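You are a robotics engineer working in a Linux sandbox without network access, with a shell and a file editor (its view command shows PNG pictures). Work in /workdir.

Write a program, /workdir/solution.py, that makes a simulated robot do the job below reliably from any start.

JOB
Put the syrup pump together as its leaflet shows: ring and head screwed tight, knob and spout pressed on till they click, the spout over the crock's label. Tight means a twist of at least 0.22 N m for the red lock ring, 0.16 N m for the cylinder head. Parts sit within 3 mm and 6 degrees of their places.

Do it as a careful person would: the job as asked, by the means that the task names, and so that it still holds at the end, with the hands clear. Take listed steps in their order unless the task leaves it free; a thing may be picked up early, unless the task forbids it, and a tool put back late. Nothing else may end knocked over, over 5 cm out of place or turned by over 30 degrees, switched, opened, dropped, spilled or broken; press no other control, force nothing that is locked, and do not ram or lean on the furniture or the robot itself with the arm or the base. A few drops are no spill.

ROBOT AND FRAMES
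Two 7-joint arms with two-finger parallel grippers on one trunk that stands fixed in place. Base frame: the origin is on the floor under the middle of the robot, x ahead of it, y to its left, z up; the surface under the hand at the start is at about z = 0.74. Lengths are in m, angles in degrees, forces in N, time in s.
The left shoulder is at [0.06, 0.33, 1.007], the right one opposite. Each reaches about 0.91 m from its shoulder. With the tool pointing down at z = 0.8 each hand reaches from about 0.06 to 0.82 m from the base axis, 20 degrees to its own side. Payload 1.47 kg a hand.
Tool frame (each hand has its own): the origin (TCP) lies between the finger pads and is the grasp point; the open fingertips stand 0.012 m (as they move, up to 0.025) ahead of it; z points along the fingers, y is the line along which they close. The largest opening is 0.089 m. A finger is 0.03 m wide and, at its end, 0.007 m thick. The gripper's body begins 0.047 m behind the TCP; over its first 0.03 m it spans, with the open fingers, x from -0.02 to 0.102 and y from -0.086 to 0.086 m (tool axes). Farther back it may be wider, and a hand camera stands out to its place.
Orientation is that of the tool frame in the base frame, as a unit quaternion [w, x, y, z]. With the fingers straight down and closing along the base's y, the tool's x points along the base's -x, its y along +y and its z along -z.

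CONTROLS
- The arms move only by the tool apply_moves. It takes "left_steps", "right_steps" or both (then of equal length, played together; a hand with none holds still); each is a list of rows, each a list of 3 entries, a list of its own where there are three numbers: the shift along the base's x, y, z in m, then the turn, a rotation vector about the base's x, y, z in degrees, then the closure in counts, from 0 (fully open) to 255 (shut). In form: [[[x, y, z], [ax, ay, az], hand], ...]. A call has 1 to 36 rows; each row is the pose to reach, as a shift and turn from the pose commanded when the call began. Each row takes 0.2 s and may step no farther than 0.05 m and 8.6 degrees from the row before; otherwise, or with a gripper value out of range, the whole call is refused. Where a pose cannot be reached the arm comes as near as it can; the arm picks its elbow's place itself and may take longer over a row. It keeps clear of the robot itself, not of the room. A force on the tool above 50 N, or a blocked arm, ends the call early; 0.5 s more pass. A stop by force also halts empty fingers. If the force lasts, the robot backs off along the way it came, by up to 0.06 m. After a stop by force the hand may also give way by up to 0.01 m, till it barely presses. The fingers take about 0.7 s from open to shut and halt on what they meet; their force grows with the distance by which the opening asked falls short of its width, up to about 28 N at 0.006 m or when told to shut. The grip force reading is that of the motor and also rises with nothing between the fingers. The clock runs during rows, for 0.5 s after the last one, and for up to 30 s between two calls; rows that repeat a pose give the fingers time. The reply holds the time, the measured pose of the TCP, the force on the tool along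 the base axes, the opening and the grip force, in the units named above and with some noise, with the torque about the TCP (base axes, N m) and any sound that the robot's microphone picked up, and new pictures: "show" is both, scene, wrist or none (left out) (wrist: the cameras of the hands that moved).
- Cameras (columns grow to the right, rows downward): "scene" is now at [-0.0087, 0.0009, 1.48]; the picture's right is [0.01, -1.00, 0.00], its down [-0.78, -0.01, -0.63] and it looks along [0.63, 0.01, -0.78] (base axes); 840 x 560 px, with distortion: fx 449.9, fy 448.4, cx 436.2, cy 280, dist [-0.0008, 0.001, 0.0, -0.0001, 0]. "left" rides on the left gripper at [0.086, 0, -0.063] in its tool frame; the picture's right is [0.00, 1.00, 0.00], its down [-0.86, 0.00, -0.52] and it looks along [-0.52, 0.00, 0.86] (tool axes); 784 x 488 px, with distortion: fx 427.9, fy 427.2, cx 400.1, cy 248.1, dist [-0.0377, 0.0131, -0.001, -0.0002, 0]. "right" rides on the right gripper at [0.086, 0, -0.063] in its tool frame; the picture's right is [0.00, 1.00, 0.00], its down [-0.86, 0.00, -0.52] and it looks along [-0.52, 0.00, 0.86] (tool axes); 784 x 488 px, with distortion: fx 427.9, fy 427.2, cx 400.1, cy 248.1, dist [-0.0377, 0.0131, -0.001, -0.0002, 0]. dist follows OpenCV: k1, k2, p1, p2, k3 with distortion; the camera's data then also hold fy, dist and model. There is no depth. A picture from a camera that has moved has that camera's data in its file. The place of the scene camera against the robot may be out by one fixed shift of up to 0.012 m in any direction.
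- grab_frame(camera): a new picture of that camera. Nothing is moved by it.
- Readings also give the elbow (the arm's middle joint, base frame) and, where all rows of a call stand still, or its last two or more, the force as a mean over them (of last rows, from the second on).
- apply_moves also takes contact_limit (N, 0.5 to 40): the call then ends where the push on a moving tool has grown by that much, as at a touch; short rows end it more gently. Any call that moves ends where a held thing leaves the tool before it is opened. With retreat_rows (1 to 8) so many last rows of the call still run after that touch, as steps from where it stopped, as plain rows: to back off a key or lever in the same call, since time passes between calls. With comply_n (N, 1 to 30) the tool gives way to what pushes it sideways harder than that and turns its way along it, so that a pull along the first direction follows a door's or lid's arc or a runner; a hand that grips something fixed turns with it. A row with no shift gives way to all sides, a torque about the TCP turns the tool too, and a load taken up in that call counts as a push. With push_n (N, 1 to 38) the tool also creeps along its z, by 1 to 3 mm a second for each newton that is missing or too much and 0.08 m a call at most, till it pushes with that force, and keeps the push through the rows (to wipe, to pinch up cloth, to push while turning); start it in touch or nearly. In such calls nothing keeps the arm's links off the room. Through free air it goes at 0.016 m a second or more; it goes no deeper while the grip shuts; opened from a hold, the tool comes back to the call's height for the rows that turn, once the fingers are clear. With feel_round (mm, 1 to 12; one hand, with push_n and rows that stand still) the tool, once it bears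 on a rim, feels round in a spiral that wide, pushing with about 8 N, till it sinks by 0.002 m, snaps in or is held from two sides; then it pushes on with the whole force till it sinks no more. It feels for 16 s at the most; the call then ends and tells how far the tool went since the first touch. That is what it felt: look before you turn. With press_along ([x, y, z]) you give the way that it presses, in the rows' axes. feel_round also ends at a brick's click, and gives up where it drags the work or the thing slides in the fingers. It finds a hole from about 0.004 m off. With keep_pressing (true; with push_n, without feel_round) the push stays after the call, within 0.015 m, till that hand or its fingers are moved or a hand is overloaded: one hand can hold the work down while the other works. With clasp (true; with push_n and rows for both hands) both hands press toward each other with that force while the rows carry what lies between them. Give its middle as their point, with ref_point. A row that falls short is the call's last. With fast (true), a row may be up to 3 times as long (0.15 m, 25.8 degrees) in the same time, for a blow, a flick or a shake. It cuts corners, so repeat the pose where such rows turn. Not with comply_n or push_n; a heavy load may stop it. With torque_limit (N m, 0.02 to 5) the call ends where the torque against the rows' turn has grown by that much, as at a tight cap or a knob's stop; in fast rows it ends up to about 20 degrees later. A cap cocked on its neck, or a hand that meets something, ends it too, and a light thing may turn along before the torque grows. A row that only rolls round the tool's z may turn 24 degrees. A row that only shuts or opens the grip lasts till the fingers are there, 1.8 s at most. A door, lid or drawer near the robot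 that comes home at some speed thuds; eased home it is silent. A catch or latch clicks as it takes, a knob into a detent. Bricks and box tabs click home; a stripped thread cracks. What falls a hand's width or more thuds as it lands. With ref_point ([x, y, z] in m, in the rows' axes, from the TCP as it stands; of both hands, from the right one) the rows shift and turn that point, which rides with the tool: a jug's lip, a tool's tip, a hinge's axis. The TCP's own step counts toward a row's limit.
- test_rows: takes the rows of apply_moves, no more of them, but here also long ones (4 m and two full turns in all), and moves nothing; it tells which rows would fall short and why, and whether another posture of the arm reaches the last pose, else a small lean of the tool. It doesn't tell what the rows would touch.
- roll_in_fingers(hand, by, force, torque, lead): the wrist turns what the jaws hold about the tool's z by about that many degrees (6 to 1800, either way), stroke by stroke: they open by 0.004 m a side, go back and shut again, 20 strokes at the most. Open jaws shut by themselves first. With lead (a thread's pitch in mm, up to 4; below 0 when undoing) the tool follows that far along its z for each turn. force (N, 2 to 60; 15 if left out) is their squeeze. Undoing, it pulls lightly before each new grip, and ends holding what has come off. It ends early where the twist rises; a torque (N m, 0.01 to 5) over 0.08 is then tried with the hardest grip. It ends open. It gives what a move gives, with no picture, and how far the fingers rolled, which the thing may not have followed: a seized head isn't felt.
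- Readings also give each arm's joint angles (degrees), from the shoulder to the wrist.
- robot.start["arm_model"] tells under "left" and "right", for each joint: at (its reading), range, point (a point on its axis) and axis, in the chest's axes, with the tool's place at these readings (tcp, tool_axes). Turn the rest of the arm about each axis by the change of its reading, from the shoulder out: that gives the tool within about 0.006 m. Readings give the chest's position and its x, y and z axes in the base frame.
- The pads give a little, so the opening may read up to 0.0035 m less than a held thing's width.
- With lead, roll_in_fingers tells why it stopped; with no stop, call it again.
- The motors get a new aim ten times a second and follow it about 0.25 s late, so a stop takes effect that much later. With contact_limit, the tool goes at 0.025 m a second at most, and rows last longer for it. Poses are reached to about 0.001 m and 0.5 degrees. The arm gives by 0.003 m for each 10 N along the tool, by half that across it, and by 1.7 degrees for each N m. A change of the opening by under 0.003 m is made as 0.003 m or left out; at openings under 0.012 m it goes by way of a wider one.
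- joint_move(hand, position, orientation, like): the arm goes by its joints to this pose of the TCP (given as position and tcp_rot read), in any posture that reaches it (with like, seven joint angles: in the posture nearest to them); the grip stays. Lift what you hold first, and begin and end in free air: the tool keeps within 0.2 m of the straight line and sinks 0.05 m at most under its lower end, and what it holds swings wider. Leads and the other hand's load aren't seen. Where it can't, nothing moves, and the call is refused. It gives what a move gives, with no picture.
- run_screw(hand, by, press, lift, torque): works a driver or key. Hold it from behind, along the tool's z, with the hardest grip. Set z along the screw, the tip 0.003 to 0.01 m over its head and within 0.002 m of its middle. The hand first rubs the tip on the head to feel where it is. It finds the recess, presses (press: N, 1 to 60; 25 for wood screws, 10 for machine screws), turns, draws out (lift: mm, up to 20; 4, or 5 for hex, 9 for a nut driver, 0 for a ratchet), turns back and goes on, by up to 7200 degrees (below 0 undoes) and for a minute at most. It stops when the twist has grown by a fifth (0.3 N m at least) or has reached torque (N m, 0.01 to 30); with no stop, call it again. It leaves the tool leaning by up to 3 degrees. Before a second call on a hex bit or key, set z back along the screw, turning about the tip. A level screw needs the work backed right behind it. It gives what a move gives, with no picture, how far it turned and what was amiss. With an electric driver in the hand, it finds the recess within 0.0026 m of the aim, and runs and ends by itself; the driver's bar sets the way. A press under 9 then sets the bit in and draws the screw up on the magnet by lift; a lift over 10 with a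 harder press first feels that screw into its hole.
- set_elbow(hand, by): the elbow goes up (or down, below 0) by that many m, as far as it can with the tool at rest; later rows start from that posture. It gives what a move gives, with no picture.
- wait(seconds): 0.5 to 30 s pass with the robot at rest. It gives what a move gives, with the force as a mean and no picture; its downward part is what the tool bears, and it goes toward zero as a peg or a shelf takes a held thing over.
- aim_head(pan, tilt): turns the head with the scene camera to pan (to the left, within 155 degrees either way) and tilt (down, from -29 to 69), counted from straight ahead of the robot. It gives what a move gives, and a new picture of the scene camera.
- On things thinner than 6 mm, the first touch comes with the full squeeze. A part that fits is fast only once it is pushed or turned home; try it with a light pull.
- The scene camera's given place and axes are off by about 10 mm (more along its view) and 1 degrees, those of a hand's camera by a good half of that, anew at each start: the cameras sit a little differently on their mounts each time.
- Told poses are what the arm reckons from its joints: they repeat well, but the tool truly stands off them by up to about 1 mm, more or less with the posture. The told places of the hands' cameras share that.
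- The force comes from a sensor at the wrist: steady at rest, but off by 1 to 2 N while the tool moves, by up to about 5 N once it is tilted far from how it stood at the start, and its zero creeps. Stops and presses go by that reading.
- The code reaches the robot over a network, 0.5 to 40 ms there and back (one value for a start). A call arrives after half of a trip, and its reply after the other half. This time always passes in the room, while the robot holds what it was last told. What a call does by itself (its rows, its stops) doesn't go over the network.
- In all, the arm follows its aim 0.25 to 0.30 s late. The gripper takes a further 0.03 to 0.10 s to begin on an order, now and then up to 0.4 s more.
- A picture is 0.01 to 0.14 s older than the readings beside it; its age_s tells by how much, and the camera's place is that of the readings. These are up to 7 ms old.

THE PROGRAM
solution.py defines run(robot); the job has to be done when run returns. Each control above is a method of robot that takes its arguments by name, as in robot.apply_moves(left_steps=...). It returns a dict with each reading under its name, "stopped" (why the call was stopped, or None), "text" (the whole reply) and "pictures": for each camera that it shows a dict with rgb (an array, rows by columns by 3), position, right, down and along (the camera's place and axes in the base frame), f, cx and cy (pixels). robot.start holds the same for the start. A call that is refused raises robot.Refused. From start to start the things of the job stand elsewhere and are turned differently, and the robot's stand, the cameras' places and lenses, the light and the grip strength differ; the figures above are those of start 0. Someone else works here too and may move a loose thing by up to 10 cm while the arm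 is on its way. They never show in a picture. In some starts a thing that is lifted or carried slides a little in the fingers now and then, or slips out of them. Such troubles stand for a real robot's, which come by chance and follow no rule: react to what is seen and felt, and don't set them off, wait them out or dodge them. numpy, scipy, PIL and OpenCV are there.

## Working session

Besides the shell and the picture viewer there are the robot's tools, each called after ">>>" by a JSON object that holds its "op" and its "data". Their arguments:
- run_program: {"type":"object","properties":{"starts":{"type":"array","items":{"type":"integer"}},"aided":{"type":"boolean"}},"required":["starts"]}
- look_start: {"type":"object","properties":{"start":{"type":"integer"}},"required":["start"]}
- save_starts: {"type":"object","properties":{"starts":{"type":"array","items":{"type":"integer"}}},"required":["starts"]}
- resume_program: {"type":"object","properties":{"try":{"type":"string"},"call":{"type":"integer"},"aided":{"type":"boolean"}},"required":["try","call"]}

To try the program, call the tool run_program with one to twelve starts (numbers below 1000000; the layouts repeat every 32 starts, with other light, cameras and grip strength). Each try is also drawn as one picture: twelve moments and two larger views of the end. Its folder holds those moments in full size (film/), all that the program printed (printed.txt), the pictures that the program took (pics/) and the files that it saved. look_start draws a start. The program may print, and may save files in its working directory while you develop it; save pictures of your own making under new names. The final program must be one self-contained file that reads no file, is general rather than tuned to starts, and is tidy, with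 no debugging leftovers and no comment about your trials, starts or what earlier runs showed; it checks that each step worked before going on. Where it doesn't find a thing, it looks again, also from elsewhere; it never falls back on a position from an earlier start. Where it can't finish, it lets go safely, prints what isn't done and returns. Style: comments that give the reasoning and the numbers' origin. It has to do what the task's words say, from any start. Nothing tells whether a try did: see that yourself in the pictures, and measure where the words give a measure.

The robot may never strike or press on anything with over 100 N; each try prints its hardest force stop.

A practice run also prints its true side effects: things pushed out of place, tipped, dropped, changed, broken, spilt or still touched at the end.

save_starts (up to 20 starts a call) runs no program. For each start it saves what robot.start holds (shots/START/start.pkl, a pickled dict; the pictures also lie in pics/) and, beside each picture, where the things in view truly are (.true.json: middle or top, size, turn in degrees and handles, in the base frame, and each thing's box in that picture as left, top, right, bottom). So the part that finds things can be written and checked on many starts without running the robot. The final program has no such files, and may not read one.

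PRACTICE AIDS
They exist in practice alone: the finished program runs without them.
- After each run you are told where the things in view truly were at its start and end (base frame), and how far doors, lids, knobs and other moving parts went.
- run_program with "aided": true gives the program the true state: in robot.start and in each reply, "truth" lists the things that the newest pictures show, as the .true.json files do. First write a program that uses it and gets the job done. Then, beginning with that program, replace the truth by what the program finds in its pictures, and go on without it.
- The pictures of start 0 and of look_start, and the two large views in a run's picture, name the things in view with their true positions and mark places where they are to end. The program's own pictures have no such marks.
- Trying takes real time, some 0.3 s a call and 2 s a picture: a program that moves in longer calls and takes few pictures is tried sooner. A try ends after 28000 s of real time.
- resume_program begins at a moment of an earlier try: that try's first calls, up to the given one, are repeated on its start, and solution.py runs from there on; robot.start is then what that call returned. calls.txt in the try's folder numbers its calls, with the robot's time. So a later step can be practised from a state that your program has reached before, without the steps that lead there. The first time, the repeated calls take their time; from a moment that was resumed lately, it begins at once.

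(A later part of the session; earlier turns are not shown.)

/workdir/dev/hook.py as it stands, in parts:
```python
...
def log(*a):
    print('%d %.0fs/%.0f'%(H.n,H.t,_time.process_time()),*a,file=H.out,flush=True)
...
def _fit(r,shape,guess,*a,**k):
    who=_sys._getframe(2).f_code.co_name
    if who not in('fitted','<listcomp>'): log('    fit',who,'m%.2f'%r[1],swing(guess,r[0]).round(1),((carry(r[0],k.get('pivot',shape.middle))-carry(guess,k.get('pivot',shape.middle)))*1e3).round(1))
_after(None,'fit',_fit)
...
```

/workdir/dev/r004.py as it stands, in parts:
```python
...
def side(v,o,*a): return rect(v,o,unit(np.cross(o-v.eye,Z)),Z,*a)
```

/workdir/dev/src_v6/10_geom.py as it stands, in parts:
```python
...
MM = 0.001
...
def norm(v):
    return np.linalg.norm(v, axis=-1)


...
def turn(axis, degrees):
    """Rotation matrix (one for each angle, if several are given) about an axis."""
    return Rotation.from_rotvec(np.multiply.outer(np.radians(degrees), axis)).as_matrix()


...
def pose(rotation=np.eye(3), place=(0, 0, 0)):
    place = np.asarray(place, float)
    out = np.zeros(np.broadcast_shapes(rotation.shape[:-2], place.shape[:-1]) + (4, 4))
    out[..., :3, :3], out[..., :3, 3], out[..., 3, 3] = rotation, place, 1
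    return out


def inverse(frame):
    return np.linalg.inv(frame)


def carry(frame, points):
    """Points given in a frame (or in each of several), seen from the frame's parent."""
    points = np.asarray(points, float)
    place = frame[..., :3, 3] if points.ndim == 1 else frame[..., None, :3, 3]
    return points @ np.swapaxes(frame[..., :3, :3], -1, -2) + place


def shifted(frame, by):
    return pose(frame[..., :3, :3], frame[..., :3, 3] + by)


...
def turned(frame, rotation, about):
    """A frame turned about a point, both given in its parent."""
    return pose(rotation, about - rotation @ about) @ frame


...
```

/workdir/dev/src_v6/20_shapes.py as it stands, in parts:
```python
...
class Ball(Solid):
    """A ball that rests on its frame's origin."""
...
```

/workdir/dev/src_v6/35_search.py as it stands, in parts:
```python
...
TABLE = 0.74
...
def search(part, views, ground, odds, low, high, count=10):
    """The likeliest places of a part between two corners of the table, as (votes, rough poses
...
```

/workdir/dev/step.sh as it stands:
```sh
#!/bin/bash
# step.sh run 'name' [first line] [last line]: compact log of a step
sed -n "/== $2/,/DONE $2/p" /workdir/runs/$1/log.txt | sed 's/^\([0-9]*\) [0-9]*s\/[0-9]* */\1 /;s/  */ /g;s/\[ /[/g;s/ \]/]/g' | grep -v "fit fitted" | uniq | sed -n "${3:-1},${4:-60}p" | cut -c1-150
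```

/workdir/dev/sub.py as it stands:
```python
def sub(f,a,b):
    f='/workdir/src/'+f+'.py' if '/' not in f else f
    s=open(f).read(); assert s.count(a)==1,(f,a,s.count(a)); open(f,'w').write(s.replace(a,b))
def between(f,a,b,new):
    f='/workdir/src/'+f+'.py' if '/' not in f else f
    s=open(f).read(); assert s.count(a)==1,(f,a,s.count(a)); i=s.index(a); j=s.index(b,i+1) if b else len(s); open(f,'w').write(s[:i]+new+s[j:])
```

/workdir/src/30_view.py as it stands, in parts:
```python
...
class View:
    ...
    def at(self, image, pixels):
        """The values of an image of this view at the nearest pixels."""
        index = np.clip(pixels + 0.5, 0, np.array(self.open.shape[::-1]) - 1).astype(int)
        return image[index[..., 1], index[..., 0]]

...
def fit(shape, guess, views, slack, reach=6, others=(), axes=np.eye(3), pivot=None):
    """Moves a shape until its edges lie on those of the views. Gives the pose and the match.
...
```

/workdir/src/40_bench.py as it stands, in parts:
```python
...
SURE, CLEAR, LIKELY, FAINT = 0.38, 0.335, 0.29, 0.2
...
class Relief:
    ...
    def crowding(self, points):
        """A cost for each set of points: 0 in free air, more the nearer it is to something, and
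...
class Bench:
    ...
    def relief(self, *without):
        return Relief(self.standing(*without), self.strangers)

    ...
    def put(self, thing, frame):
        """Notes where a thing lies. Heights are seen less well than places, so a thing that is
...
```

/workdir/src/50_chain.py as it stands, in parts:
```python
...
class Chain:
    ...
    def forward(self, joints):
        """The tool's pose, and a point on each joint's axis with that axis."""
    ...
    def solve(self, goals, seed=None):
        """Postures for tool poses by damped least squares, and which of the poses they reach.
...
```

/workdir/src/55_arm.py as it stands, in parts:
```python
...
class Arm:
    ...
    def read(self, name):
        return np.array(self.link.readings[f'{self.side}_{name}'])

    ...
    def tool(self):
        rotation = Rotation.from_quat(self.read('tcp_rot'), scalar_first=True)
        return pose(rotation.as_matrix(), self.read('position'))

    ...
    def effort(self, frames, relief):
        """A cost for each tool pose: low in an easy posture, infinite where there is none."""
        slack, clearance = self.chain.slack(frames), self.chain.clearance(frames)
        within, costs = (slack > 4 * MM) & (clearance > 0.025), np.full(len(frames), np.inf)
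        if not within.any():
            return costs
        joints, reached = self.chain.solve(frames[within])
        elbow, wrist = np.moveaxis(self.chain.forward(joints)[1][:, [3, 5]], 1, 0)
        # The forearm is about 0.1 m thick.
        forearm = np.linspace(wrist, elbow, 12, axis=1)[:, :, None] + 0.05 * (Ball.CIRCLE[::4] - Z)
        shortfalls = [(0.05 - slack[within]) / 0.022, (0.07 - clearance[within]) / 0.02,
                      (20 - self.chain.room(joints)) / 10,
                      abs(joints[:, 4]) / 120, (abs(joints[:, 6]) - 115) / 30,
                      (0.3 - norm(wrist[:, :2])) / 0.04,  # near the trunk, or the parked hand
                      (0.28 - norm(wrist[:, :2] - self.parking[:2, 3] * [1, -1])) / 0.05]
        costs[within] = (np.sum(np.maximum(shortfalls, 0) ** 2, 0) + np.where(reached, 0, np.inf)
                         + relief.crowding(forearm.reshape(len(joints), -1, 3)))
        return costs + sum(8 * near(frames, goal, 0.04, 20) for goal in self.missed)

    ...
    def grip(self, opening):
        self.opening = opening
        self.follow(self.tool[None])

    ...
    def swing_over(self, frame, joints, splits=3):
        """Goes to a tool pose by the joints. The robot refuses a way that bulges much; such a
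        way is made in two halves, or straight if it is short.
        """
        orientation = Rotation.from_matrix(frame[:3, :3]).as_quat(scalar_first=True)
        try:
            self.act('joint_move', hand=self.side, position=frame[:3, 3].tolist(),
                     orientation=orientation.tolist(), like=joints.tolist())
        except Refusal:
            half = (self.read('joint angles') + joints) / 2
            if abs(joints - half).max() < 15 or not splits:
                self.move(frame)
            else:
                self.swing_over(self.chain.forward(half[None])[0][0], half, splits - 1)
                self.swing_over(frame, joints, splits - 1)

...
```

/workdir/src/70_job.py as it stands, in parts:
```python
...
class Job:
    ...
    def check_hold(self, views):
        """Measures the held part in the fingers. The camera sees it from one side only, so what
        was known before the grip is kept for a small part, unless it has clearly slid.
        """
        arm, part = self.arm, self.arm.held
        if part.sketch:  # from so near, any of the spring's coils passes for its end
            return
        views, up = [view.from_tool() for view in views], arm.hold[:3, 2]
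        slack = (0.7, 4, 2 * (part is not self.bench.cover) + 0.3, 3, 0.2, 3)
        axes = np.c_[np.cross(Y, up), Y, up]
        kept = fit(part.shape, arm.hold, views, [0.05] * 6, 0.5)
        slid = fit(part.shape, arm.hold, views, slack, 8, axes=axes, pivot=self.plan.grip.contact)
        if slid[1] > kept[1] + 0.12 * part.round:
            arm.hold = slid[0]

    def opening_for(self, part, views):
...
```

```bash
cd /workdir && export OMP_NUM_THREADS=1 OPENBLAS_NUM_THREADS=1; cat dev/hit.py; cat dev/replay.py; cat src/50_chain.py; cat src/60_grasp.py
```

```text
"""hit.py run snap call side 'part': which hand points are in what, at a call"""
import sys,numpy as np,cv2
np.set_printoptions(suppress=True,linewidth=200,precision=3)
sys.path.insert(0,'/workdir/dev'); import replay
G,j=replay.at(sys.argv[1],int(sys.argv[2])); globals().update({k:v for k,v in G.items() if k[0]!='_'}); N=int(sys.argv[3]); s=sys.argv[4]
n=0
for k,kw,r in G['H'].old[1:]:
    if isinstance(r,str): continue
    n+=1
    if N-1<=n<=N and s+'_position' in r: print(n,k,r[s+'_position'],r[s+'_contact_force'],r[s+'_torque'],r[s+'_width'],r['stopped']); j.link.readings.update(r)
a=j.arms[s=='right']; b=j.bench; p=[t for t in b.things if t.name==sys.argv[5]][0]
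print(a.tool)
loc=a.bulk; pts=carry(a.tool,loc)
for t in b.things:
    if t.pose is None: continue
    from scipy.spatial import cKDTree
    d,i=cKDTree(carry(t.pose,t.shape.skin)).query(pts)
    if d.min()<.02: print(t.name,round(d.min()*1e3,1),'hand pt',loc[d.argmin()]*1e3,'at',pts[d.argmin()],'own',t.shape.skin[i[d.argmin()]]*1e3)
rel=b.relief(p); over=pts[:,2]-b.strangers.take(rel.cells(pts)); print('lowest',pts[:,2].min(),loc[pts[:,2].argmin()],'strangers',over.min(),loc[over.argmin()],pts[over.argmin()])
im=np.dstack([np.clip((b.strangers-TABLE)/.1,0,1)*200+55*(b.strangers>0),np.clip((b.relief().heights-TABLE)/.03,0,1)*255,0*b.strangers]).astype(np.uint8)
c=rel.cells(pts); im.reshape(-1,3)[c,2]=np.clip(255-(pts[:,2]-TABLE)*2000,60,255)
i,k=np.unravel_index(rel.cells(a.tool[:3,3]),rel.SIZE); cv2.imwrite('/workdir/dev/a.png',cv2.resize(im[i-110:i+110,k-110:k+110][::-1,::-1],None,fx=3,fy=3,interpolation=0))
"""replay.py NNN_startS [call of a snapshot] [own]: re-runs a recorded try offline with the present src"""
import sys,glob,pickle,os
def load(d,n=0,own=False):
    d='/workdir/runs/'+d; G={'__name__':'__main__'}
    for f in ([d+'/solution.py'] if own else sorted(glob.glob('/workdir/src/*.py'))+['/workdir/dev/hook.py']): exec(compile(open(f).read(),f,'exec'),G)
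    H=G['H']; H.old=G['_records'](d); H.out=sys.stdout; H.stop=None
    if n: H.state=pickle.load(open(d+'/snap%d.pkl'%n,'rb'))
    return G
def play(G):
    class R:
        class Refused(Exception): pass
        def __getattr__(s,k): raise G['Ended']
    G['H'].rob=G['Rob'](R())
    try: G['_run'](G['H'].rob)
    except G['Ended']: pass
    return G['H'].job
def at(d,n):
    """the job as it stood at a snapshot"""
    G=load(d,n); G['_persist']=lambda *a:(_ for _ in ()).throw(G['Ended']); return G,play(G)
if __name__=='__main__': play(load(sys.argv[1],int(sys.argv[2]) if len(sys.argv)>2 else 0,len(sys.argv)>3))
# ---------------------------------------------------------------------------------------------
# The arms
# ---------------------------------------------------------------------------------------------

class Chain:
    """Kinematics of one arm, from the model that the robot tells, for many postures at once."""

    # Elbow up and the arm in one upright plane: this keeps its links far from the bench.
    EASY = np.array([0, 20, 0, 90, 0, 70, 0.0])

    def __init__(self, model, chest):
        self.zero = np.array(model['at'])
        self.low, self.high = np.array(model['range']).T
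        self.points = carry(chest, model['point'])
        self.axes = unit(model['axis']) @ chest[:3, :3].T
        tool_axes = Rotation.from_matrix(np.transpose(model['tool_axes'])).as_matrix()
        self.tool = chest @ pose(tool_axes, model['tcp'])
        self.shoulder = self.points[0]
        self.twists = np.zeros((7, 4, 4))  # the joints' generators, for Rodrigues' formula
        self.twists[:, :3, :3] = np.cross(np.eye(3), self.axes[:, None])
        self.twists[:, :3, 3] = np.cross(self.points, self.axes)

    def forward(self, joints):
        """The tool's pose, and a point on each joint's axis with that axis."""
        angles = np.radians(joints - self.zero)[..., None, None]
        frames = np.eye(4) + np.sin(angles) * self.twists
        frames += (1 - np.cos(angles)) * (self.twists @ self.twists)
        for i in range(1, 7):
            frames[:, i] = frames[:, i - 1] @ frames[:, i]
        points, axes = (np.einsum('njab,jb->nja', frames[..., :3, :3], vectors)
                        for vectors in (self.points, self.axes))
        return frames[:, -1] @ self.tool, points + frames[..., :3, 3], axes

    def solve(self, goals, seed=None):
        """Postures for tool poses by damped least squares, and which of the poses they reach.

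        Without a seed the spare freedom is drawn toward EASY. With one the posture changes as
        little as it can, as the robot's does over short rows, and the last joint isn't unwound.
        """
        if seed is None:
            joints = np.tile(self.EASY, (len(goals), 1))
            wrist = carry(goals, -0.25 * Z) - self.shoulder
            joints[:, 0] = np.degrees(np.arctan2(wrist[:, 1], wrist[:, 0])) * self.axes[0, 2]
            seen = inverse(self.forward(joints)[0]) @ goals
            joints[:, 6] = heading(seen) * np.sign(self.axes[6] @ self.tool[:3, 2])
        else:
            joints = np.array(np.broadcast_to(seed, (len(goals), 7)), float)
        rounds = 24 if seed is None else 10
        for i in range(rounds):
            tool, points, axes = self.forward(joints)
            # A radian of the tool's turn counts like 0.2 m, about the length of the hand.
            error = np.hstack([(goals - tool)[:, :3, 3], 0.2 * np.radians(swing(tool, goals))])
            rates = np.dstack([np.cross(axes, tool[:, None, :3, 3] - points), 0.2 * axes])
            pull = np.zeros_like(joints)
            if seed is None and i < rounds - 6:
                pull[:, [2, 4]] = -np.radians(joints[:, [2, 4]]) * [0.5, 0.15]
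            rest = error - np.einsum('njk,nj->nk', rates, pull)
            square = np.swapaxes(rates, 1, 2) @ rates + 1e-4 * np.eye(6)
            step = np.degrees(pull + (rates @ np.linalg.solve(square, rest[..., None]))[..., 0])
            joints += step / np.maximum(1, abs(step).max(1, keepdims=True) / 25)
            joints[:, :6] = np.clip(joints[:, :6], self.low[:6], self.high[:6])
            # The elbow is stretched straight at about 19 degrees; stay on the bent side.
            joints[:, 3] = np.maximum(joints[:, 3], 30)
        if seed is None:
            joints[:, 6] = wrapped(joints[:, 6])
        return joints, (norm(error) < 1 * MM) & (self.room(joints) > 4)

    def room(self, joints):
        """Degrees left to the nearest end of a joint's range."""
        return np.minimum(joints - self.low, self.high - joints).min(-1)

    def slack(self, frames):
        """How much farther the arm could stretch at these tool poses. Upper arm and forearm span
        0.644 m; the wrist joint lies 247 mm behind the TCP and 76 mm beside the tool's axis.
        """
        x, y, z = np.moveaxis(carry(inverse(frames), self.shoulder), -1, 0)
        return 0.644 - np.hypot(np.hypot(x, y) - 0.076, z + 0.247)

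    def clearance(self, frames):
        """How much nearer these tool poses could come. The shoulder's housing takes up 0.15 m."""
        return norm(frames[..., :3, 3] - self.shoulder) - 0.15


# ---------------------------------------------------------------------------------------------
# Choosing an arm and a grasp
# ---------------------------------------------------------------------------------------------

@dataclass
class Plan:
    """How a part gets from one pose to another."""

    cost: float = np.inf
    arm: Arm = None
    start: np.ndarray = None  # a round part's frame is turned to suit the goal
    goal: np.ndarray = None
    grasp: np.ndarray = None  # the tool's pose in the part's frame
    grip: Grip = None

    @property
    def pick(self):
        return self.start @ self.grasp


def grasps(grip, tilt):
    """Ways to lay the pads on a grip, as (cost, tool poses for all spins), the best first.

    The hand is tilted about the line along which it closes; above 0, its camera is on top. The
    contact lies some way in from the pad's lower side edge and from its end, as far as leaves
    the pad's lowest corner above the grip's floor. The pad is 30 mm wide.
    """
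    rotations = turn(Y, tilt + 180 * (grip.floor > grip.height)) @ DOWN
    rotations = turn(Y, grip.tipped) @ turn(Z, grip.spins) @ rotations
    sin, cos = np.sin(np.radians(abs(tilt))), max(np.cos(np.radians(tilt)), 0.01)
    found = []
    for side in [6] * (abs(tilt) == 45) if grip.corner else grip.sides:
        deepest = (abs(grip.height - grip.floor) - side * sin) / cos
        for end in {min(depth, deepest) for depth in (12, 7, 3)} if deepest > 2.8 else ():
            on_pad = np.array([np.copysign(1, tilt) * (side - 15), 0, -end]) * MM
            on_pad[2] += fingertip(grip.width * MM)
            cost = ((side - 15) / 8) ** 2 + 6 / end
            found.append((cost, pose(rotations, grip.contact - rotations @ on_pad)))
    return sorted(found, key=lambda grasp: grasp[0])


def awkwardness(frames):
    """What the attitudes of tool poses cost. The hand works best pointing down, with its fingers
    side by side, and never with its camera right underneath.
    """
    camera, askew = frames[:, 2, 0], abs(frames[:, 2, 1])
    costs = ((180 - lean(frames)) / 35) ** 2 + (askew / 0.2) ** 2
    return np.where((camera > -0.88) & (askew < 0.5) & (lean(frames) > 59), costs, np.inf)


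class Planner:
    """Weighs all arms, tilts, spins and places on the pads for one part."""

    TILTS = sorted([*range(-60, 121, 15), -22, -7, 7, 22], key=abs)

    def __init__(self, arms, relief, failures):
        self.arms, self.relief, self.failures = arms, relief, failures

    def reaching(self, arm, frames, lift):
        """The cost of coming down onto tool poses. What has failed before costs more, above all
        with the same arm.
        """
        costs = arm.effort(np.vstack([frames, raised(frames, lift)]), self.relief)
        failed = sum((6 if by is arm else 4) * near(frames, frame, 0.03, 25)
                     for by, frame in self.failures)
        travel = norm(swing(arm.tool, frames)) / 400 + norm((frames - arm.tool)[:, :3, 3])
        return costs.reshape(2, -1).max(0) + failed + awkwardness(frames) + travel

    def carrying(self, part, start, goal, ceiling=np.inf):
        """The best plan for taking a part from one pose to another, if any is under a ceiling."""
        best, itself = Plan(ceiling), Relief([(part.shape, start)])
        starts = [start, part.flipped(start, start[:3, 1])][:1 + part.two_ended]
        for tilt, frame, (rank, grip), arm in product(self.TILTS, starts, enumerate(part.grips),
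                                                      self.arms):
            ways, spins = grasps(grip, tilt), np.array(grip.spins)
            if not ways:
                continue
            least = sum(awkwardness(end @ ways[0][1]).min() for end in (frame, goal))
            if rank / 2 + ways[0][0] + least >= best.cost:
                continue
            taking = self.reaching(arm, frame @ ways[0][1], 60)
            if np.isinf(taking).all():
                continue
            giving = self.reaching(arm, goal @ ways[0][1], part.entry - part.loose + 30)
            hand, gaping = (hand_points(grip.width + gap, grip.width + GAPE) for gap in (0, GAPE))
            # A round part may be put down at another spin than it was taken at.
            respin = abs(wrapped(spins[:, None] - spins)) / 400
            respin[respin > 0] += 0 if part.round and not grip.tipped else np.inf
            # Weight that hangs beside the grip turns a part more easily about the closing line.
            respin += abs(grip.at[0] * np.cos(np.radians(spins))) / 40
            for cost, family in ways:
                if rank / 2 + cost + taking.min() + giving.min() >= best.cost:
                    break
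                picks, places = frame @ family, goal @ family
                take = taking + self.relief.crowding(carry(picks, hand))
                if not grip.corner:
                    take[np.isinf(itself.crowding(carry(picks, gaping)))] = np.inf
                give = giving + self.relief.crowding(carry(places, hand))
                totals = rank / 2 + cost + take[:, None] + give + respin
                i, j = np.unravel_index(np.argmin(totals), totals.shape)
                if totals[i, j] < best.cost:
                    best = Plan(totals[i, j], arm, picks[i] @ inverse(family[j]), goal, family[j],
                                grip)
        return best

    def bearing(self, grip, frame):
        """The best plan for laying the fingers on a thing that stays where it is, with room to
        turn the hand by 30 degrees either way if the grip allows any spin.
        """
        best, hand = Plan(), hand_points(grip.width, grip.width + GAPE)
        for tilt, arm in product(self.TILTS, self.arms):
            for cost, family in grasps(grip, tilt)[:2]:
                totals = (cost + self.reaching(arm, frame @ family, 40)
                          + self.relief.crowding(carry(frame @ family, hand)))
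                if grip.spins == Grip.spins:
                    totals = ndimage.maximum_filter1d(totals, 5, mode='wrap')
                if totals.min() < best.cost:
                    best = Plan(totals.min(), arm, frame, frame, cheapest(family, totals), grip)
        return best
```

```bash
cd /workdir && export OMP_NUM_THREADS=1 OPENBLAS_NUM_THREADS=1; ls runs/051_start222/ | tr '\n' ' '; cat > dev/t_fore.py <<'E'
import sys,numpy as np
np.set_printoptions(suppress=True,linewidth=200,precision=3)
sys.path.insert(0,'/workdir/dev'); import replay
G,j=replay.at('051_start222',674); globals().update({k:v for k,v in G.items() if k[0]!='_'})
n=0
for k,kw,r in G['H'].old[1:]:
    if isinstance(r,str): continue
    n+=1
    if n==821: j.link.readings.update(r); print(r['stopped'], r['left_elbow'])
b=j.bench; a=j.arms[0]
b.put(b.crock,pose(turn(Z,174),[.544,.307,TABLE]))
q=a.read('joint angles'); 
for name,qq in(('real',q),('planned',a.chain.solve(a.tool[None])[0][0])):
    P=a.chain.forward(qq[None])[1][0]; print(name,qq,'elbow',P[3],'j5',P[4],'wrist',P[5],P[6])
    sk=carry(b.crock.pose,b.crock.shape.skin); L=np.linspace(P[5],P[3],30)
    d=norm(L[:,None]-sk); i,k=np.unravel_index(d.argmin(),d.shape); print('  nearest',d.min(),i,L[i],sk[k])
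    L=carry(a.tool,np.outer(np.linspace(-.05,-.25,20),Z));d=norm(L[:,None]-sk); i,k=np.unravel_index(d.argmin(),d.shape); print('  tool axis nearest',d.min(),i,L[i],sk[k],carry(inverse(a.tool),sk[k]))
print(a.effort(a.tool[None],b.relief()))
E
python dev/t_fore.py; cat src/28_hand.py; grep -n "def crowding" -A22 src/40_bench.py
```

```text
calls.txt film film.png log.txt pics printed.txt rec.pkl snap101.pkl snap142.pkl snap250.pkl snap291.pkl snap328.pkl snap374.pkl snap413.pkl snap50.pkl snap523.pkl snap55.pkl snap567.pkl snap607.pkl snap674.pkl snap978.pkl snap996.pkl solution.py stopped in row 12 (left hand): the arm was blocked (forearm on something outside); the commanded pose is now the measured one [0.2627, 0.1738, 1.159]
real [ 43.9  50.5 -33.1 118.6   4.3 -42.2  27.4] elbow [0.263 0.174 1.159] j5 [0.467 0.234 0.88 ] wrist [0.467 0.234 0.88 ] [0.582 0.192 0.896]
  nearest 0.0477726068840562 0 [0.467 0.234 0.88 ] [0.47  0.262 0.842]
  tool axis nearest 0.06526889497535873 4 [0.633 0.188 0.87 ] [0.623 0.246 0.842] [-0.03  -0.058 -0.091]
planned [ 22.852  45.352  -4.836 117.169  17.381 -44.86   -1.601] elbow [0.288 0.239 1.176] j5 [0.461 0.197 0.873] wrist [0.461 0.197 0.873] [0.582 0.191 0.896]
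  nearest 0.07320747645713448 0 [0.461 0.197 0.873] [0.467 0.263 0.842]
  tool axis nearest 0.06526889497535873 4 [0.633 0.188 0.87 ] [0.623 0.246 0.842] [-0.03  -0.058 -0.091]
[0.421]
# ---------------------------------------------------------------------------------------------
# The hand, in its tool frame (figures from the robot's description, the rest measured on it)
# ---------------------------------------------------------------------------------------------

WIDEST = 0.0889
GAPE = 10  # mm that the fingers stand wider than a part that they take or leave
CAMERA = pose(turn(Y, -31) @ turn(Z, 90), [0.086, 0, -0.063])  # its nominal place


def fingertip(opening):
    """How far the fingertips stand ahead of the TCP: they swing on 55 mm links."""
    return np.sqrt(0.055 ** 2 - (opening / 2 - 0.009) ** 2) - 0.030


def finger_boxes(opening):
    """Both fingers as boxes (low, high): the thin end, the shank, the knuckle and the link."""
    one = np.array([[[-16, 0, -19], [16, 7, 0]], [[-16, 0, -37], [16, 14, -19]],
                    [[-14, 2, -65], [14, 28, -37]], [[-8, 10, -95], [8, 51, -65]]])
    one = one * MM + [0, opening / 2, fingertip(opening)]
    return np.vstack([one, np.sort(one * [1, -1, 1], axis=1)])


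def hand_boxes(opening):
    """The fingers, the palm, the body with its motor, the camera on its arm, and the wrist."""
    rest = [[[-25, -52, -82], [25, 52, -47]], [[-30, -50, -120], [30, 50, -82]],
            [[-38, -50, -150], [38, 50, -120]], [[-56, -20, -121], [-25, 20, -83]],
            [[66, -16, -90], [106, 16, -60]], [[30, -8, -120], [90, 8, -80]],
            [[-42, -42, -290], [42, 42, -150]]]
    return np.vstack([finger_boxes(opening), np.array(rest) * MM])


def box_corners(box):
    return np.stack(np.meshgrid(*box.T), -1).reshape(-1, 3)


@lru_cache(16)
def hand_points(*openings):
    """Points on the hand's skin at these openings (mm), closer together toward the fingertips."""
    points = []
    for low, high in np.vstack([hand_boxes(opening * MM) for opening in openings]):
        step = np.interp(-high[2], [0, 0.06, 0.15], [7, 12, 20]) * MM
        grid = np.stack(np.meshgrid(*[np.linspace(a, b, int((b - a) / step) + 2)
                                      for a, b in zip(low, high)]), -1).reshape(-1, 3)
        points.append(grid[np.any((grid == low) | (grid == high), 1)])
    return np.unique(np.vstack(points), axis=0)


203:    def crowding(self, points):
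204-        """A cost for each set of points: 0 in free air, more the nearer it is to something, and
205-        infinite at a touch. Its lowest points, the fingertips, may pass closely over a top.
206-        """
207-        cells, z = self.cells(points), points[..., 2]
208-        over_lowest = (z - z.min(-1, keepdims=True)) / 2
209-        kept = sum(np.all(z - heights.take(cells) > np.minimum(margin, over_lowest) + MM, -1)
210-                   for heights, margin in zip(self.widened, self.MARGINS))
211-        doubtful = np.mean(z < self.strangers.take(cells), -1)
212-        return self.COSTS[kept] + self.wariness * np.sqrt(doubtful)
213-
214-    def bears(self, points, play):
215-        """Whether each set of points rests on something and sinks into nothing, within a play."""
216-        cells, z = self.cells(points), points[..., 2]
217-        support = np.maximum(self.widened[2], self.strangers).take(cells)
218-        sunk = np.mean(z < cv2.erode(self.heights, disc(3)).take(cells) - play, -1)
219-        return (sunk < 0.1) & np.any(z < support + play, -1)
220-
221-    def room(self, points):
222-        """How far bare table reaches all round these points."""
223-        bare = (self.heights < TABLE + MM) & (self.strangers == 0)
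224-        return ndimage.distance_transform_edt(bare).take(self.cells(points)) * self.CELL
225-
```

```bash
cd /workdir && dev/step.sh 050_start205 plunger 1 2000 | grep -v " plan " | sed -n 1,32p | cut -c1-150; dev/step.sh 051_start220 plunger 1 2000 | grep -v " plan " | sed -n 4,22p | cut -c1-150; grep -n "^def fit" -A62 src/30_view.py
```

```text
371 == plunger
377 measure plunger m0.47 [0.549 -0.147 0.786] hd51.1 ln0.0 err[0.3 -0.2 -0.5] true hd-81 ln0
383 fit still_there m0.57 [-0.1 0. -0.] [-0.4 -0.5 0.1]
384 touches take False [0.4 0.4 -0.1] [-0.3 -0.3 0.1]
386 taken w 0.0118 28.0
392 fit check_hold m0.12 [-0. -0. -0.] [-0. 0. -0.]
392 fit check_hold m0.15 [-0.2 2.9 0.] [-1.5 0. -1.5]
392 hold [0.741 0.158 0.997] hd-142.9 ln14.6 err[-0.8 7.6 27.6] true hd65 ln15
392 measure crock m0.38 [0.73 0.153 0.79] hd-179.0 ln0.0 err[3. 0.9 -0.3] true hd-177 ln0
396 touches aim True [-0.1 0.2 15.3] [-0.3 -0.5 0.8]
398 fit check_hold m0.12 [-0. -0. -0.] [-0. 0. -0.]
398 fit check_hold m0.13 [-0.1 0.1 -0.] [-0.4 0. 0.1]
398 hold [0.77 0.154 0.947] hd-179.1 ln0.2 err[0.3 0.6 28.2] true hd27 ln1
398 fit still_there m0.46 [0.4 -0.1 -0.1] [0.2 0.4 0.2]
398 fit opening_for m0.41 [-0. 0. 0.3] [-0.2 -0.1 -0.5]
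402 touches feel_into False [0.8 0. 11.5] [-4.5 0.2 23.1]
403 touches put_on False [1.1 -0.4 7.7] [-6.8 0.9 30.3]
413 measure crock m0.39 [0.725 0.154 0.79] hd-178.3 ln0.0 err[-1.2 1.2 -0.3] true hd-177 ln0
413 fit sight m0.39 [-0. -0.3 0.] [0.4 -0.6 -0.9]
413 DONE plunger [0.765 0.155 0.887] hd-178.3 ln0.0 err[0.8 0.4 -0.5] true hd31 ln0
376 touches take False [-0. 0.1 -0.3] [0.4 0.2 0.]
378 taken w 0.0117 28.2
385 fit check_hold m0.12 [-0. -0. -0.] [-0. 0. -0.]
385 fit check_hold m0.26 [-0.7 1.7 -0.] [-0.5 0.1 4.1]
385 hold [0.631 0.01 0.996] hd-32.8 ln8.6 err[-4.1 -3.5 17.8] true hd42 ln10
385 measure crock m0.49 [0.679 -0.001 0.79] hd6.9 ln0.0 err[0.5 -2.6 0.1] true hd8 ln0
388 touches aim True [0.5 -0.9 5.6] [0. -0.7 0.6]
390 fit check_hold m0.22 [-0. 0. -0.] [0. 0. 0.]
390 fit check_hold m0.34 [-0.2 2.1 0.] [-0.6 0.2 3.8]
390 hold [0.64 -0.007 0.934] hd6.6 ln1.8 err[1.4 -3.6 15.] true hd82 ln2
390 fit still_there m0.50 [0.1 0. -0.8] [-0.6 1.6 0.3]
390 fit opening_for m0.45 [0. -0. 0.] [0. -0.1 0.4]
394 touches feel_into False [-0.3 0.3 0.2] [1.2 -2.6 5.8]
397 touches put_on True [1.6 0. 32.7] [-0.7 -1.7 0.5]
400 bearing w0 3.6 left pad[-9. -0. 21.] pick hd-38 ln15 place hd-38 ln15
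407 measure crock m0.47 [0.679 0.001 0.79] hd6.2 ln0.0 err[-0.4 -1.5 0.1] true hd8 ln0
407 fit sight m0.28 [0.7 1.5 -0.] [-0.1 0. 0.6]
411 fit still_there m0.53 [0.4 -0.1 -0.] [0. 0.5 0.4]
412 touches reach_for False [0.3 0.1 0.2] [-0.4 0.6 0.2]
185:def fit(shape, guess, views, slack, reach=6, others=(), axes=np.eye(3), pivot=None):
186-    """Moves a shape until its edges lie on those of the views. Gives the pose and the match.
187-
188-    slack is the expected error of the guess about (degrees) and along (mm) the given axes, at
189-    the pivot; reach is how far (mm) edges are looked for. The match is the share of the outline
190-    that lies on a clear edge.
191-    """
192-    frame, moved, match = guess, np.zeros(6), 0
193-    stiffness = 1 / np.square(slack, dtype=float)
194-    for distance, starts in ((reach, 60), (reach / 2, 30), (0.7, 1)):
195-        about = carry(frame, shape.middle if pivot is None else pivot)
196-        outlines = [(view, *view.outline(shape, frame, others)) for view in views]
197-        outlines = [outline for outline in outlines if len(outline[1])]
198-        if not outlines:
199-            return guess, 0
200-        radius = np.clip(max(o[0].scale(about) for o in outlines) * distance * MM, 3, 40)
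201-        # Errors along an edge go together: some 8 pixels of it count as one measurement.
202-        rows = [(view.rates(points, normals, about) @ np.kron(np.eye(2), axes), lengths / 8,
203-                 *view.crossings(points, normals, radius))
204-                for view, points, normals, lengths in outlines]
205-        rates, weights, offsets, clear = map(np.concatenate, zip(*rows))
206-        step, found = best_step(rates, weights, offsets, clear, stiffness, moved, starts)
207-        moved += step
208-        frame = shifted(turned(frame, turn(axes @ step[:3], 1), about), axes @ step[3:] * MM)
209-        match = found / (weights.sum() + 4)
210-    return frame, match
211-
212-
213-# The straight edges that outline a finger for its own camera, in mm from the middle of the
214-# pad's end (x, y outward, z): two ends, and the side on which the background lies.
215-FINGER_EDGES = np.array([[[15.85, 7.0, -15.0], [15.85, 7.0, -5.0], [1, 1, 0]],
216-                         [[-14.75, 0.15, -21.0], [-14.75, 0.15, -6.0], [-1, -1, 0]],
217-                         [[-10.0, 0.2, -1.05], [10.0, 0.2, -1.05], [0, -1, 1]],
218-                         [[15.3, 2.2, -1.7], [15.3, 6.0, -1.7], [1, 0, 1]],
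219-                         [[7.75, 14.0, -33.0], [7.75, 14.0, -20.0], [1, 1, 0]]]) * MM
220-
221-
222-def camera_in_tool(shots):
223-    """Where a hand's camera truly sits, from (picture, opening) of its own black fingers.
224-
225-    Gives that pose and the share of the fingers' edges that were found where it puts them.
226-    """
227-    count = 12
228-    line = np.linspace(FINGER_EDGES[:, 0], FINGER_EDGES[:, 1], count, axis=1).reshape(-1, 3)
229-    directions = np.repeat(unit(FINGER_EDGES[:, 1] - FINGER_EDGES[:, 0]), count, 0)
230-    outside = np.repeat(FINGER_EDGES[:, 2], count, 0)
231-
232-    def finger_edges(camera):
233-        for picture, opening in shots:
234-            view = View(picture, camera)
235-            for side in np.array([[1, 1, 1], [1, -1, 1]]):
236-                points = (line + [0, opening / 2, fingertip(opening)]) * side
237-                normals = view.across(points, directions * side)
238-                away = view.project(points + outside * side) - view.project(points)
239-                yield view, points, normals * np.sign(np.sum(normals * away, 1))[:, None]
240-
241-    # The camera may be 15 mm off: first try all shifts for dark inside and bright outside.
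242-    shifts = np.mgrid[-18:18:25j, -18:18:25j, -18:18:25j].reshape(3, -1).T * MM
243-    contrast = 0
244-    for view, points, normals in finger_edges(CAMERA):
245-        light = np.log(cv2.GaussianBlur(view.rgb.max(2), (0, 0), 1.5) + 10.0)
246-        pixels = view.project(points[::2] - shifts[:, None])
247-        step = view.at(light, pixels + 5 * normals[::2]) - view.at(light, pixels - 5 * normals[::2])
```

```bash
cd /workdir && export OMP_NUM_THREADS=1 OPENBLAS_NUM_THREADS=1; cat > dev/holdm.py <<'E'
import glob,re,numpy as np,collections
D=collections.defaultdict(list)
for f in sorted(glob.glob('/workdir/runs/0[45]*/log.txt')):
    part=None; fits=[]; k=0
    for l in open(f):
        m=re.search(r'== (.*)',l)
        if m: part=m.group(1)
        if 'taken' in l: k=0
        if 'fit check_hold' in l:
            fits.append(float(l.split('check_hold')[1].split()[0][1:])); k+=1
            if k in(2,4): D[part,k//2].append(fits[-2:])
for k,v in D.items():
    v=np.array(v); print(k,len(v),'kept',np.percentile(v[:,0],[5,25,50,95]).round(2),'slid',np.percentile(v[:,1],[0,5,25,50,95]).round(2))
E
python dev/holdm.py; cat src/10_geom.py | sed -n 1,96p | grep -n "^def" ; grep -n "^SURE" -B3 -A3 src/40_bench.py
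```

```text
('collar', 1) 79 kept [0.1  0.28 0.45 0.64] slid [0.33 0.43 0.56 0.6  0.67]
('collar', 2) 77 kept [0.38 0.44 0.53 0.68] slid [0.32 0.43 0.51 0.58 0.71]
('pump body', 1) 41 kept [0.19 0.29 0.34 0.48] slid [0.07 0.4  0.45 0.46 0.51]
('pump body', 2) 41 kept [0.15 0.44 0.48 0.54] slid [0.1  0.43 0.45 0.49 0.54]
('cover', 1) 41 kept [0.25 0.3  0.4  0.57] slid [0.37 0.49 0.53 0.55 0.6 ]
('cover', 2) 40 kept [0.47 0.54 0.56 0.64] slid [0.47 0.53 0.55 0.57 0.64]
('lock ring', 1) 40 kept [0.22 0.29 0.34 0.41] slid [0.32 0.36 0.39 0.4  0.45]
('lock ring', 2) 40 kept [0.24 0.31 0.34 0.41] slid [0.33 0.35 0.37 0.4  0.44]
('small ball', 1) 40 kept [0.03 0.11 0.34 0.61] slid [0.28 0.42 0.57 0.64 0.75]
('small ball', 2) 40 kept [0.24 0.3  0.44 0.6 ] slid [0.31 0.37 0.46 0.5  0.63]
('large ball', 1) 40 kept [0.1  0.29 0.4  0.58] slid [0.54 0.55 0.61 0.68 0.77]
('large ball', 2) 40 kept [0.25 0.32 0.4  0.62] slid [0.38 0.4  0.44 0.54 0.65]
('plunger', 1) 40 kept [0.2  0.28 0.36 0.58] slid [0.15 0.4  0.48 0.52 0.64]
('plunger', 2) 40 kept [0.3  0.45 0.49 0.63] slid [0.13 0.45 0.5  0.55 0.65]
('cylinder head', 1) 41 kept [0.14 0.35 0.4  0.47] slid [0.38 0.4  0.43 0.46 0.52]
('cylinder head', 2) 41 kept [0.32 0.34 0.38 0.52] slid [0.37 0.38 0.42 0.44 0.53]
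('knob', 1) 36 kept [0.08 0.28 0.43 0.62] slid [0.48 0.51 0.57 0.6  0.7 ]
('knob', 2) 36 kept [0.38 0.47 0.54 0.68] slid [0.44 0.47 0.57 0.6  0.69]
('spout', 1) 35 kept [0.1  0.3  0.38 0.6 ] slid [0.46 0.5  0.56 0.6  0.7 ]
('spout', 2) 35 kept [0.38 0.53 0.58 0.65] slid [0.46 0.49 0.57 0.6  0.68]
10:def norm(v):
14:def unit(v):
19:def turn(axis, degrees):
24:def turn_vector(rotation):
28:def turn_onto(a, b):
33:def angle_between(a, b):
37:def wrapped(degrees):
41:def pose(rotation=np.eye(3), place=(0, 0, 0)):
48:def inverse(frame):
52:def carry(frame, points):
59:def shifted(frame, by):
63:def raised(frame, millimetres):
67:def turned(frame, rotation, about):
72:def swing(start, end):
77:def near(frame, other, distance, degrees):
81:def line(start, end, step):
88:def heading(frame):
93:def lean(frame):
4-
5-TALLEST = TABLE + 0.28  # nothing on the bench stands higher than the leaflet
6-# Matches that a wrong thing gives never, hardly ever and seldom; the right one's least.
7:SURE, CLEAR, LIKELY, FAINT = 0.38, 0.335, 0.29, 0.2
8-
9-
10-class Trouble(Exception):
```

```bash
cd /workdir && export OMP_NUM_THREADS=1 OPENBLAS_NUM_THREADS=1; rm -rf dev/src_v7; cp -r src dev/src_v7; cat > /tmp/e.py <<'E'
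import sys; sys.path.insert(0,'/workdir/dev')
from sub import *
sub('70_job','''        axes = np.c_[np.cross(Y, up), Y, up]
        kept = fit(part.shape, arm.hold, views, [0.05] * 6, 0.5)
        slid = fit(part.shape, arm.hold, views, slack, 8, axes=axes, pivot=self.plan.grip.contact)
        if slid[1] > kept[1] + 0.12 * part.round:
            arm.hold = slid[0]
''','''        axes, contact = np.c_[np.cross(Y, up), Y, up], self.plan.grip.contact

        def slid(guess):
            return fit(part.shape, guess, views, slack, 8, axes=axes, pivot=contact)

        frame, match = slid(arm.hold)
        if match < SURE and part.shape.reach > 0.04:  # a long part can slide and swing far
            swung = turned(arm.hold, turn(Y, np.arange(-30, 31, 10)), carry(arm.hold, contact))
            guesses = np.vstack([shifted(swung, by * MM * up) for by in range(-30, 11, 10)])
            frame, match = slid(max(map(slid, guesses), key=lambda one: one[1])[0])
        if match > fit(part.shape, arm.hold, views, [0.05] * 6, 0.5)[1] + 0.12 * part.round:
            arm.hold = frame
''')
E
python /tmp/e.py; sed -i "s/if who not in('fitted','<listcomp>'): log/if who not in('fitted','<listcomp>') and not(who=='slid' and r[1]<.3): log/" dev/hook.py
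for a in "051_start229 54" "050_start205 371" ; do echo $a; time python dev/replay.py $a 2>&1 | grep -v " plan " | cut -c1-150 | tail -12; done; ls runs/051_start220 | tr '\n' ' '
```

```text
051_start229 54
62 118s/2   measure pump body m0.51 [0.606 0.139 0.805] hd-18.8 ln0.0 err[-0.4  0.1  0.7] true hd-19 ln0
68 126s/2     fit still_there m0.53 [ 0.  -0.   0.2] [0.5 0.1 0.4]
69 129s/2     touches take False [-0.   0.4 -0.6] [-0.3  0.4  0.5]
71 132s/2   taken w 0.038 27.4
78 142s/3     fit slid m0.43 [ 2.1  1.6 -1.9] [ 5.7 -0.5 -8.5]
78 142s/4     fit slid m0.43 [ 2.  -8.3 -2. ] [ 5.7 -0.5 -8.5]
78 142s/4     fit slid m0.43 [ 2.1  1.3 -1.8] [ 4.5 -0.5  1.4]
78 142s/7     fit slid m0.43 [-0. -0. -0.] [ 0. -0. -0.]
78 142s/7     fit check_hold m0.03 [-0. -0.  0.] [0. 0. 0.]
78 142s/7   hold [0.577 0.029 0.961] hd142.7 ln21.0 err[-1.  -0.7  0.9] true hd140 ln20
78 142s/7   measure crock m0.63 [0.569 0.01  0.79 ] hd179.1 ln0.0 err[-0.6  0.9 -0. ] true hd-180 ln0
78 142s/7 DIVERGED joint_move apply_moves
050_start205 371
386 612s/4   taken w 0.0118 28.0
392 621s/4     fit slid m0.47 [-0.4 11.6 -0.1] [ 0.8  0.1 -1.1]
392 621s/4     fit slid m0.47 [-0.4  1.7 -0. ] [ 0.7  0.1 -1. ]
392 621s/4     fit slid m0.47 [-0.4 -8.2 -0. ] [ 0.4  0.1 -0.7]
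392 621s/4     fit slid m0.33 [-0.4  1.6 -0. ] [-0.2  0.1 -0.3]
392 621s/4     fit slid m0.34 [-0.5 -5.7  0.1] [-3.1  0.   3.7]
392 621s/4     fit slid m0.31 [-0.3  2.  -0. ] [-1.3  0.1  4.3]
392 621s/5     fit slid m0.47 [ 0. -0. -0.] [ 0.2  0.  -0.2]
392 621s/5     fit check_hold m0.12 [-0. -0. -0.] [-0.  0. -0.]
392 621s/5   hold [0.743 0.151 0.969] hd-142.7 ln14.6 err[ 0.7  0.5 -0. ] true hd65 ln15
392 621s/5   measure crock m0.38 [0.73  0.153 0.79 ] hd-179.0 ln0.0 err[ 3.   0.9 -0.3] true hd-177 ln0
392 621s/5 DIVERGED joint_move apply_moves
calls.txt film film.png log.txt pics printed.txt rec.pkl snap1003.pkl snap101.pkl snap1019.pkl snap144.pkl snap253.pkl snap290.pkl snap328.pkl snap365.pkl snap456.pkl snap50.pkl snap53.pkl snap565.pkl snap656.pkl snap699.pkl snap742.pkl solution.py 
real	0m7.738s
user	0m7.400s
sys	0m0.187s

real	0m5.246s
user	0m5.051s
sys	0m0.149s
```

```bash
cd /workdir && export OMP_NUM_THREADS=1 OPENBLAS_NUM_THREADS=1; python dev/replay.py 051_start220 365 2>&1 | grep -v " plan \|fit slid" | cut -c1-150 | tail -4; cat > /tmp/e.py <<'E'
import sys; sys.path.insert(0,'/workdir/dev')
from sub import *
sub('55_arm','''        # The forearm is about 0.1 m thick.
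        forearm = np.linspace(wrist, elbow, 12, axis=1)[:, :, None] + 0.05 * (Ball.CIRCLE[::4] - Z)
''','''        # The forearm is about 0.1 m thick. The robot's own choice of posture may put it 0.04 m
        # to a side.
        bone = np.linspace(wrist, elbow, 12, axis=1)[:, :, None] - 0.05 * Z
        surely, maybe = (relief.crowding((bone + radius * Ball.CIRCLE[::4]).reshape(len(bone), -1, 3))
                         for radius in (0.05, 0.09))
''')
sub('55_arm','''                         + relief.crowding(forearm.reshape(len(joints), -1, 3)))
''','''                         + np.maximum(surely, np.minimum(maybe, 5)))
''')
sub('55_arm','''        surely, maybe = (relief.crowding((bone + radius * Ball.CIRCLE[::4]).reshape(len(bone), -1, 3))
                         for radius in (0.05, 0.09))
''','''        surely, maybe = (relief.crowding((bone + half * Ball.CIRCLE[::4]).reshape(len(bone), -1, 3))
                         for half in (0.05, 0.09))
''')
E
python /tmp/e.py; awk 'length>100' src/*.py; python dev/t_fore.py | tail -1; grep -n "CIRCLE =" src/*.py; grep -n "COSTS\|MARGINS" src/40_bench.py
```

```text
386 596s/4 TROUBLE plunger the arm didn't get there @ assemble put_on aim go
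plunger: the arm didn't get there
plunger: the arm didn't get there
388 598s/5 DIVERGED wait apply_moves
[5.021]
src/20_shapes.py:175:    CIRCLE = turn(Z, np.arange(0, 360, 9)) @ X
180:    MARGINS = np.array([1, 4, 8, 16]) * MM
181:    COSTS = np.array([np.inf, 5, 1.5, 0.4, 0])  # by how many of the margins are kept
193:        self.widened = [cv2.dilate(self.heights, disc(m / self.CELL + 0.5)) for m in self.MARGINS]
210:                   for heights, margin in zip(self.widened, self.MARGINS))
212:        return self.COSTS[kept] + self.wariness * np.sqrt(doubtful)
```

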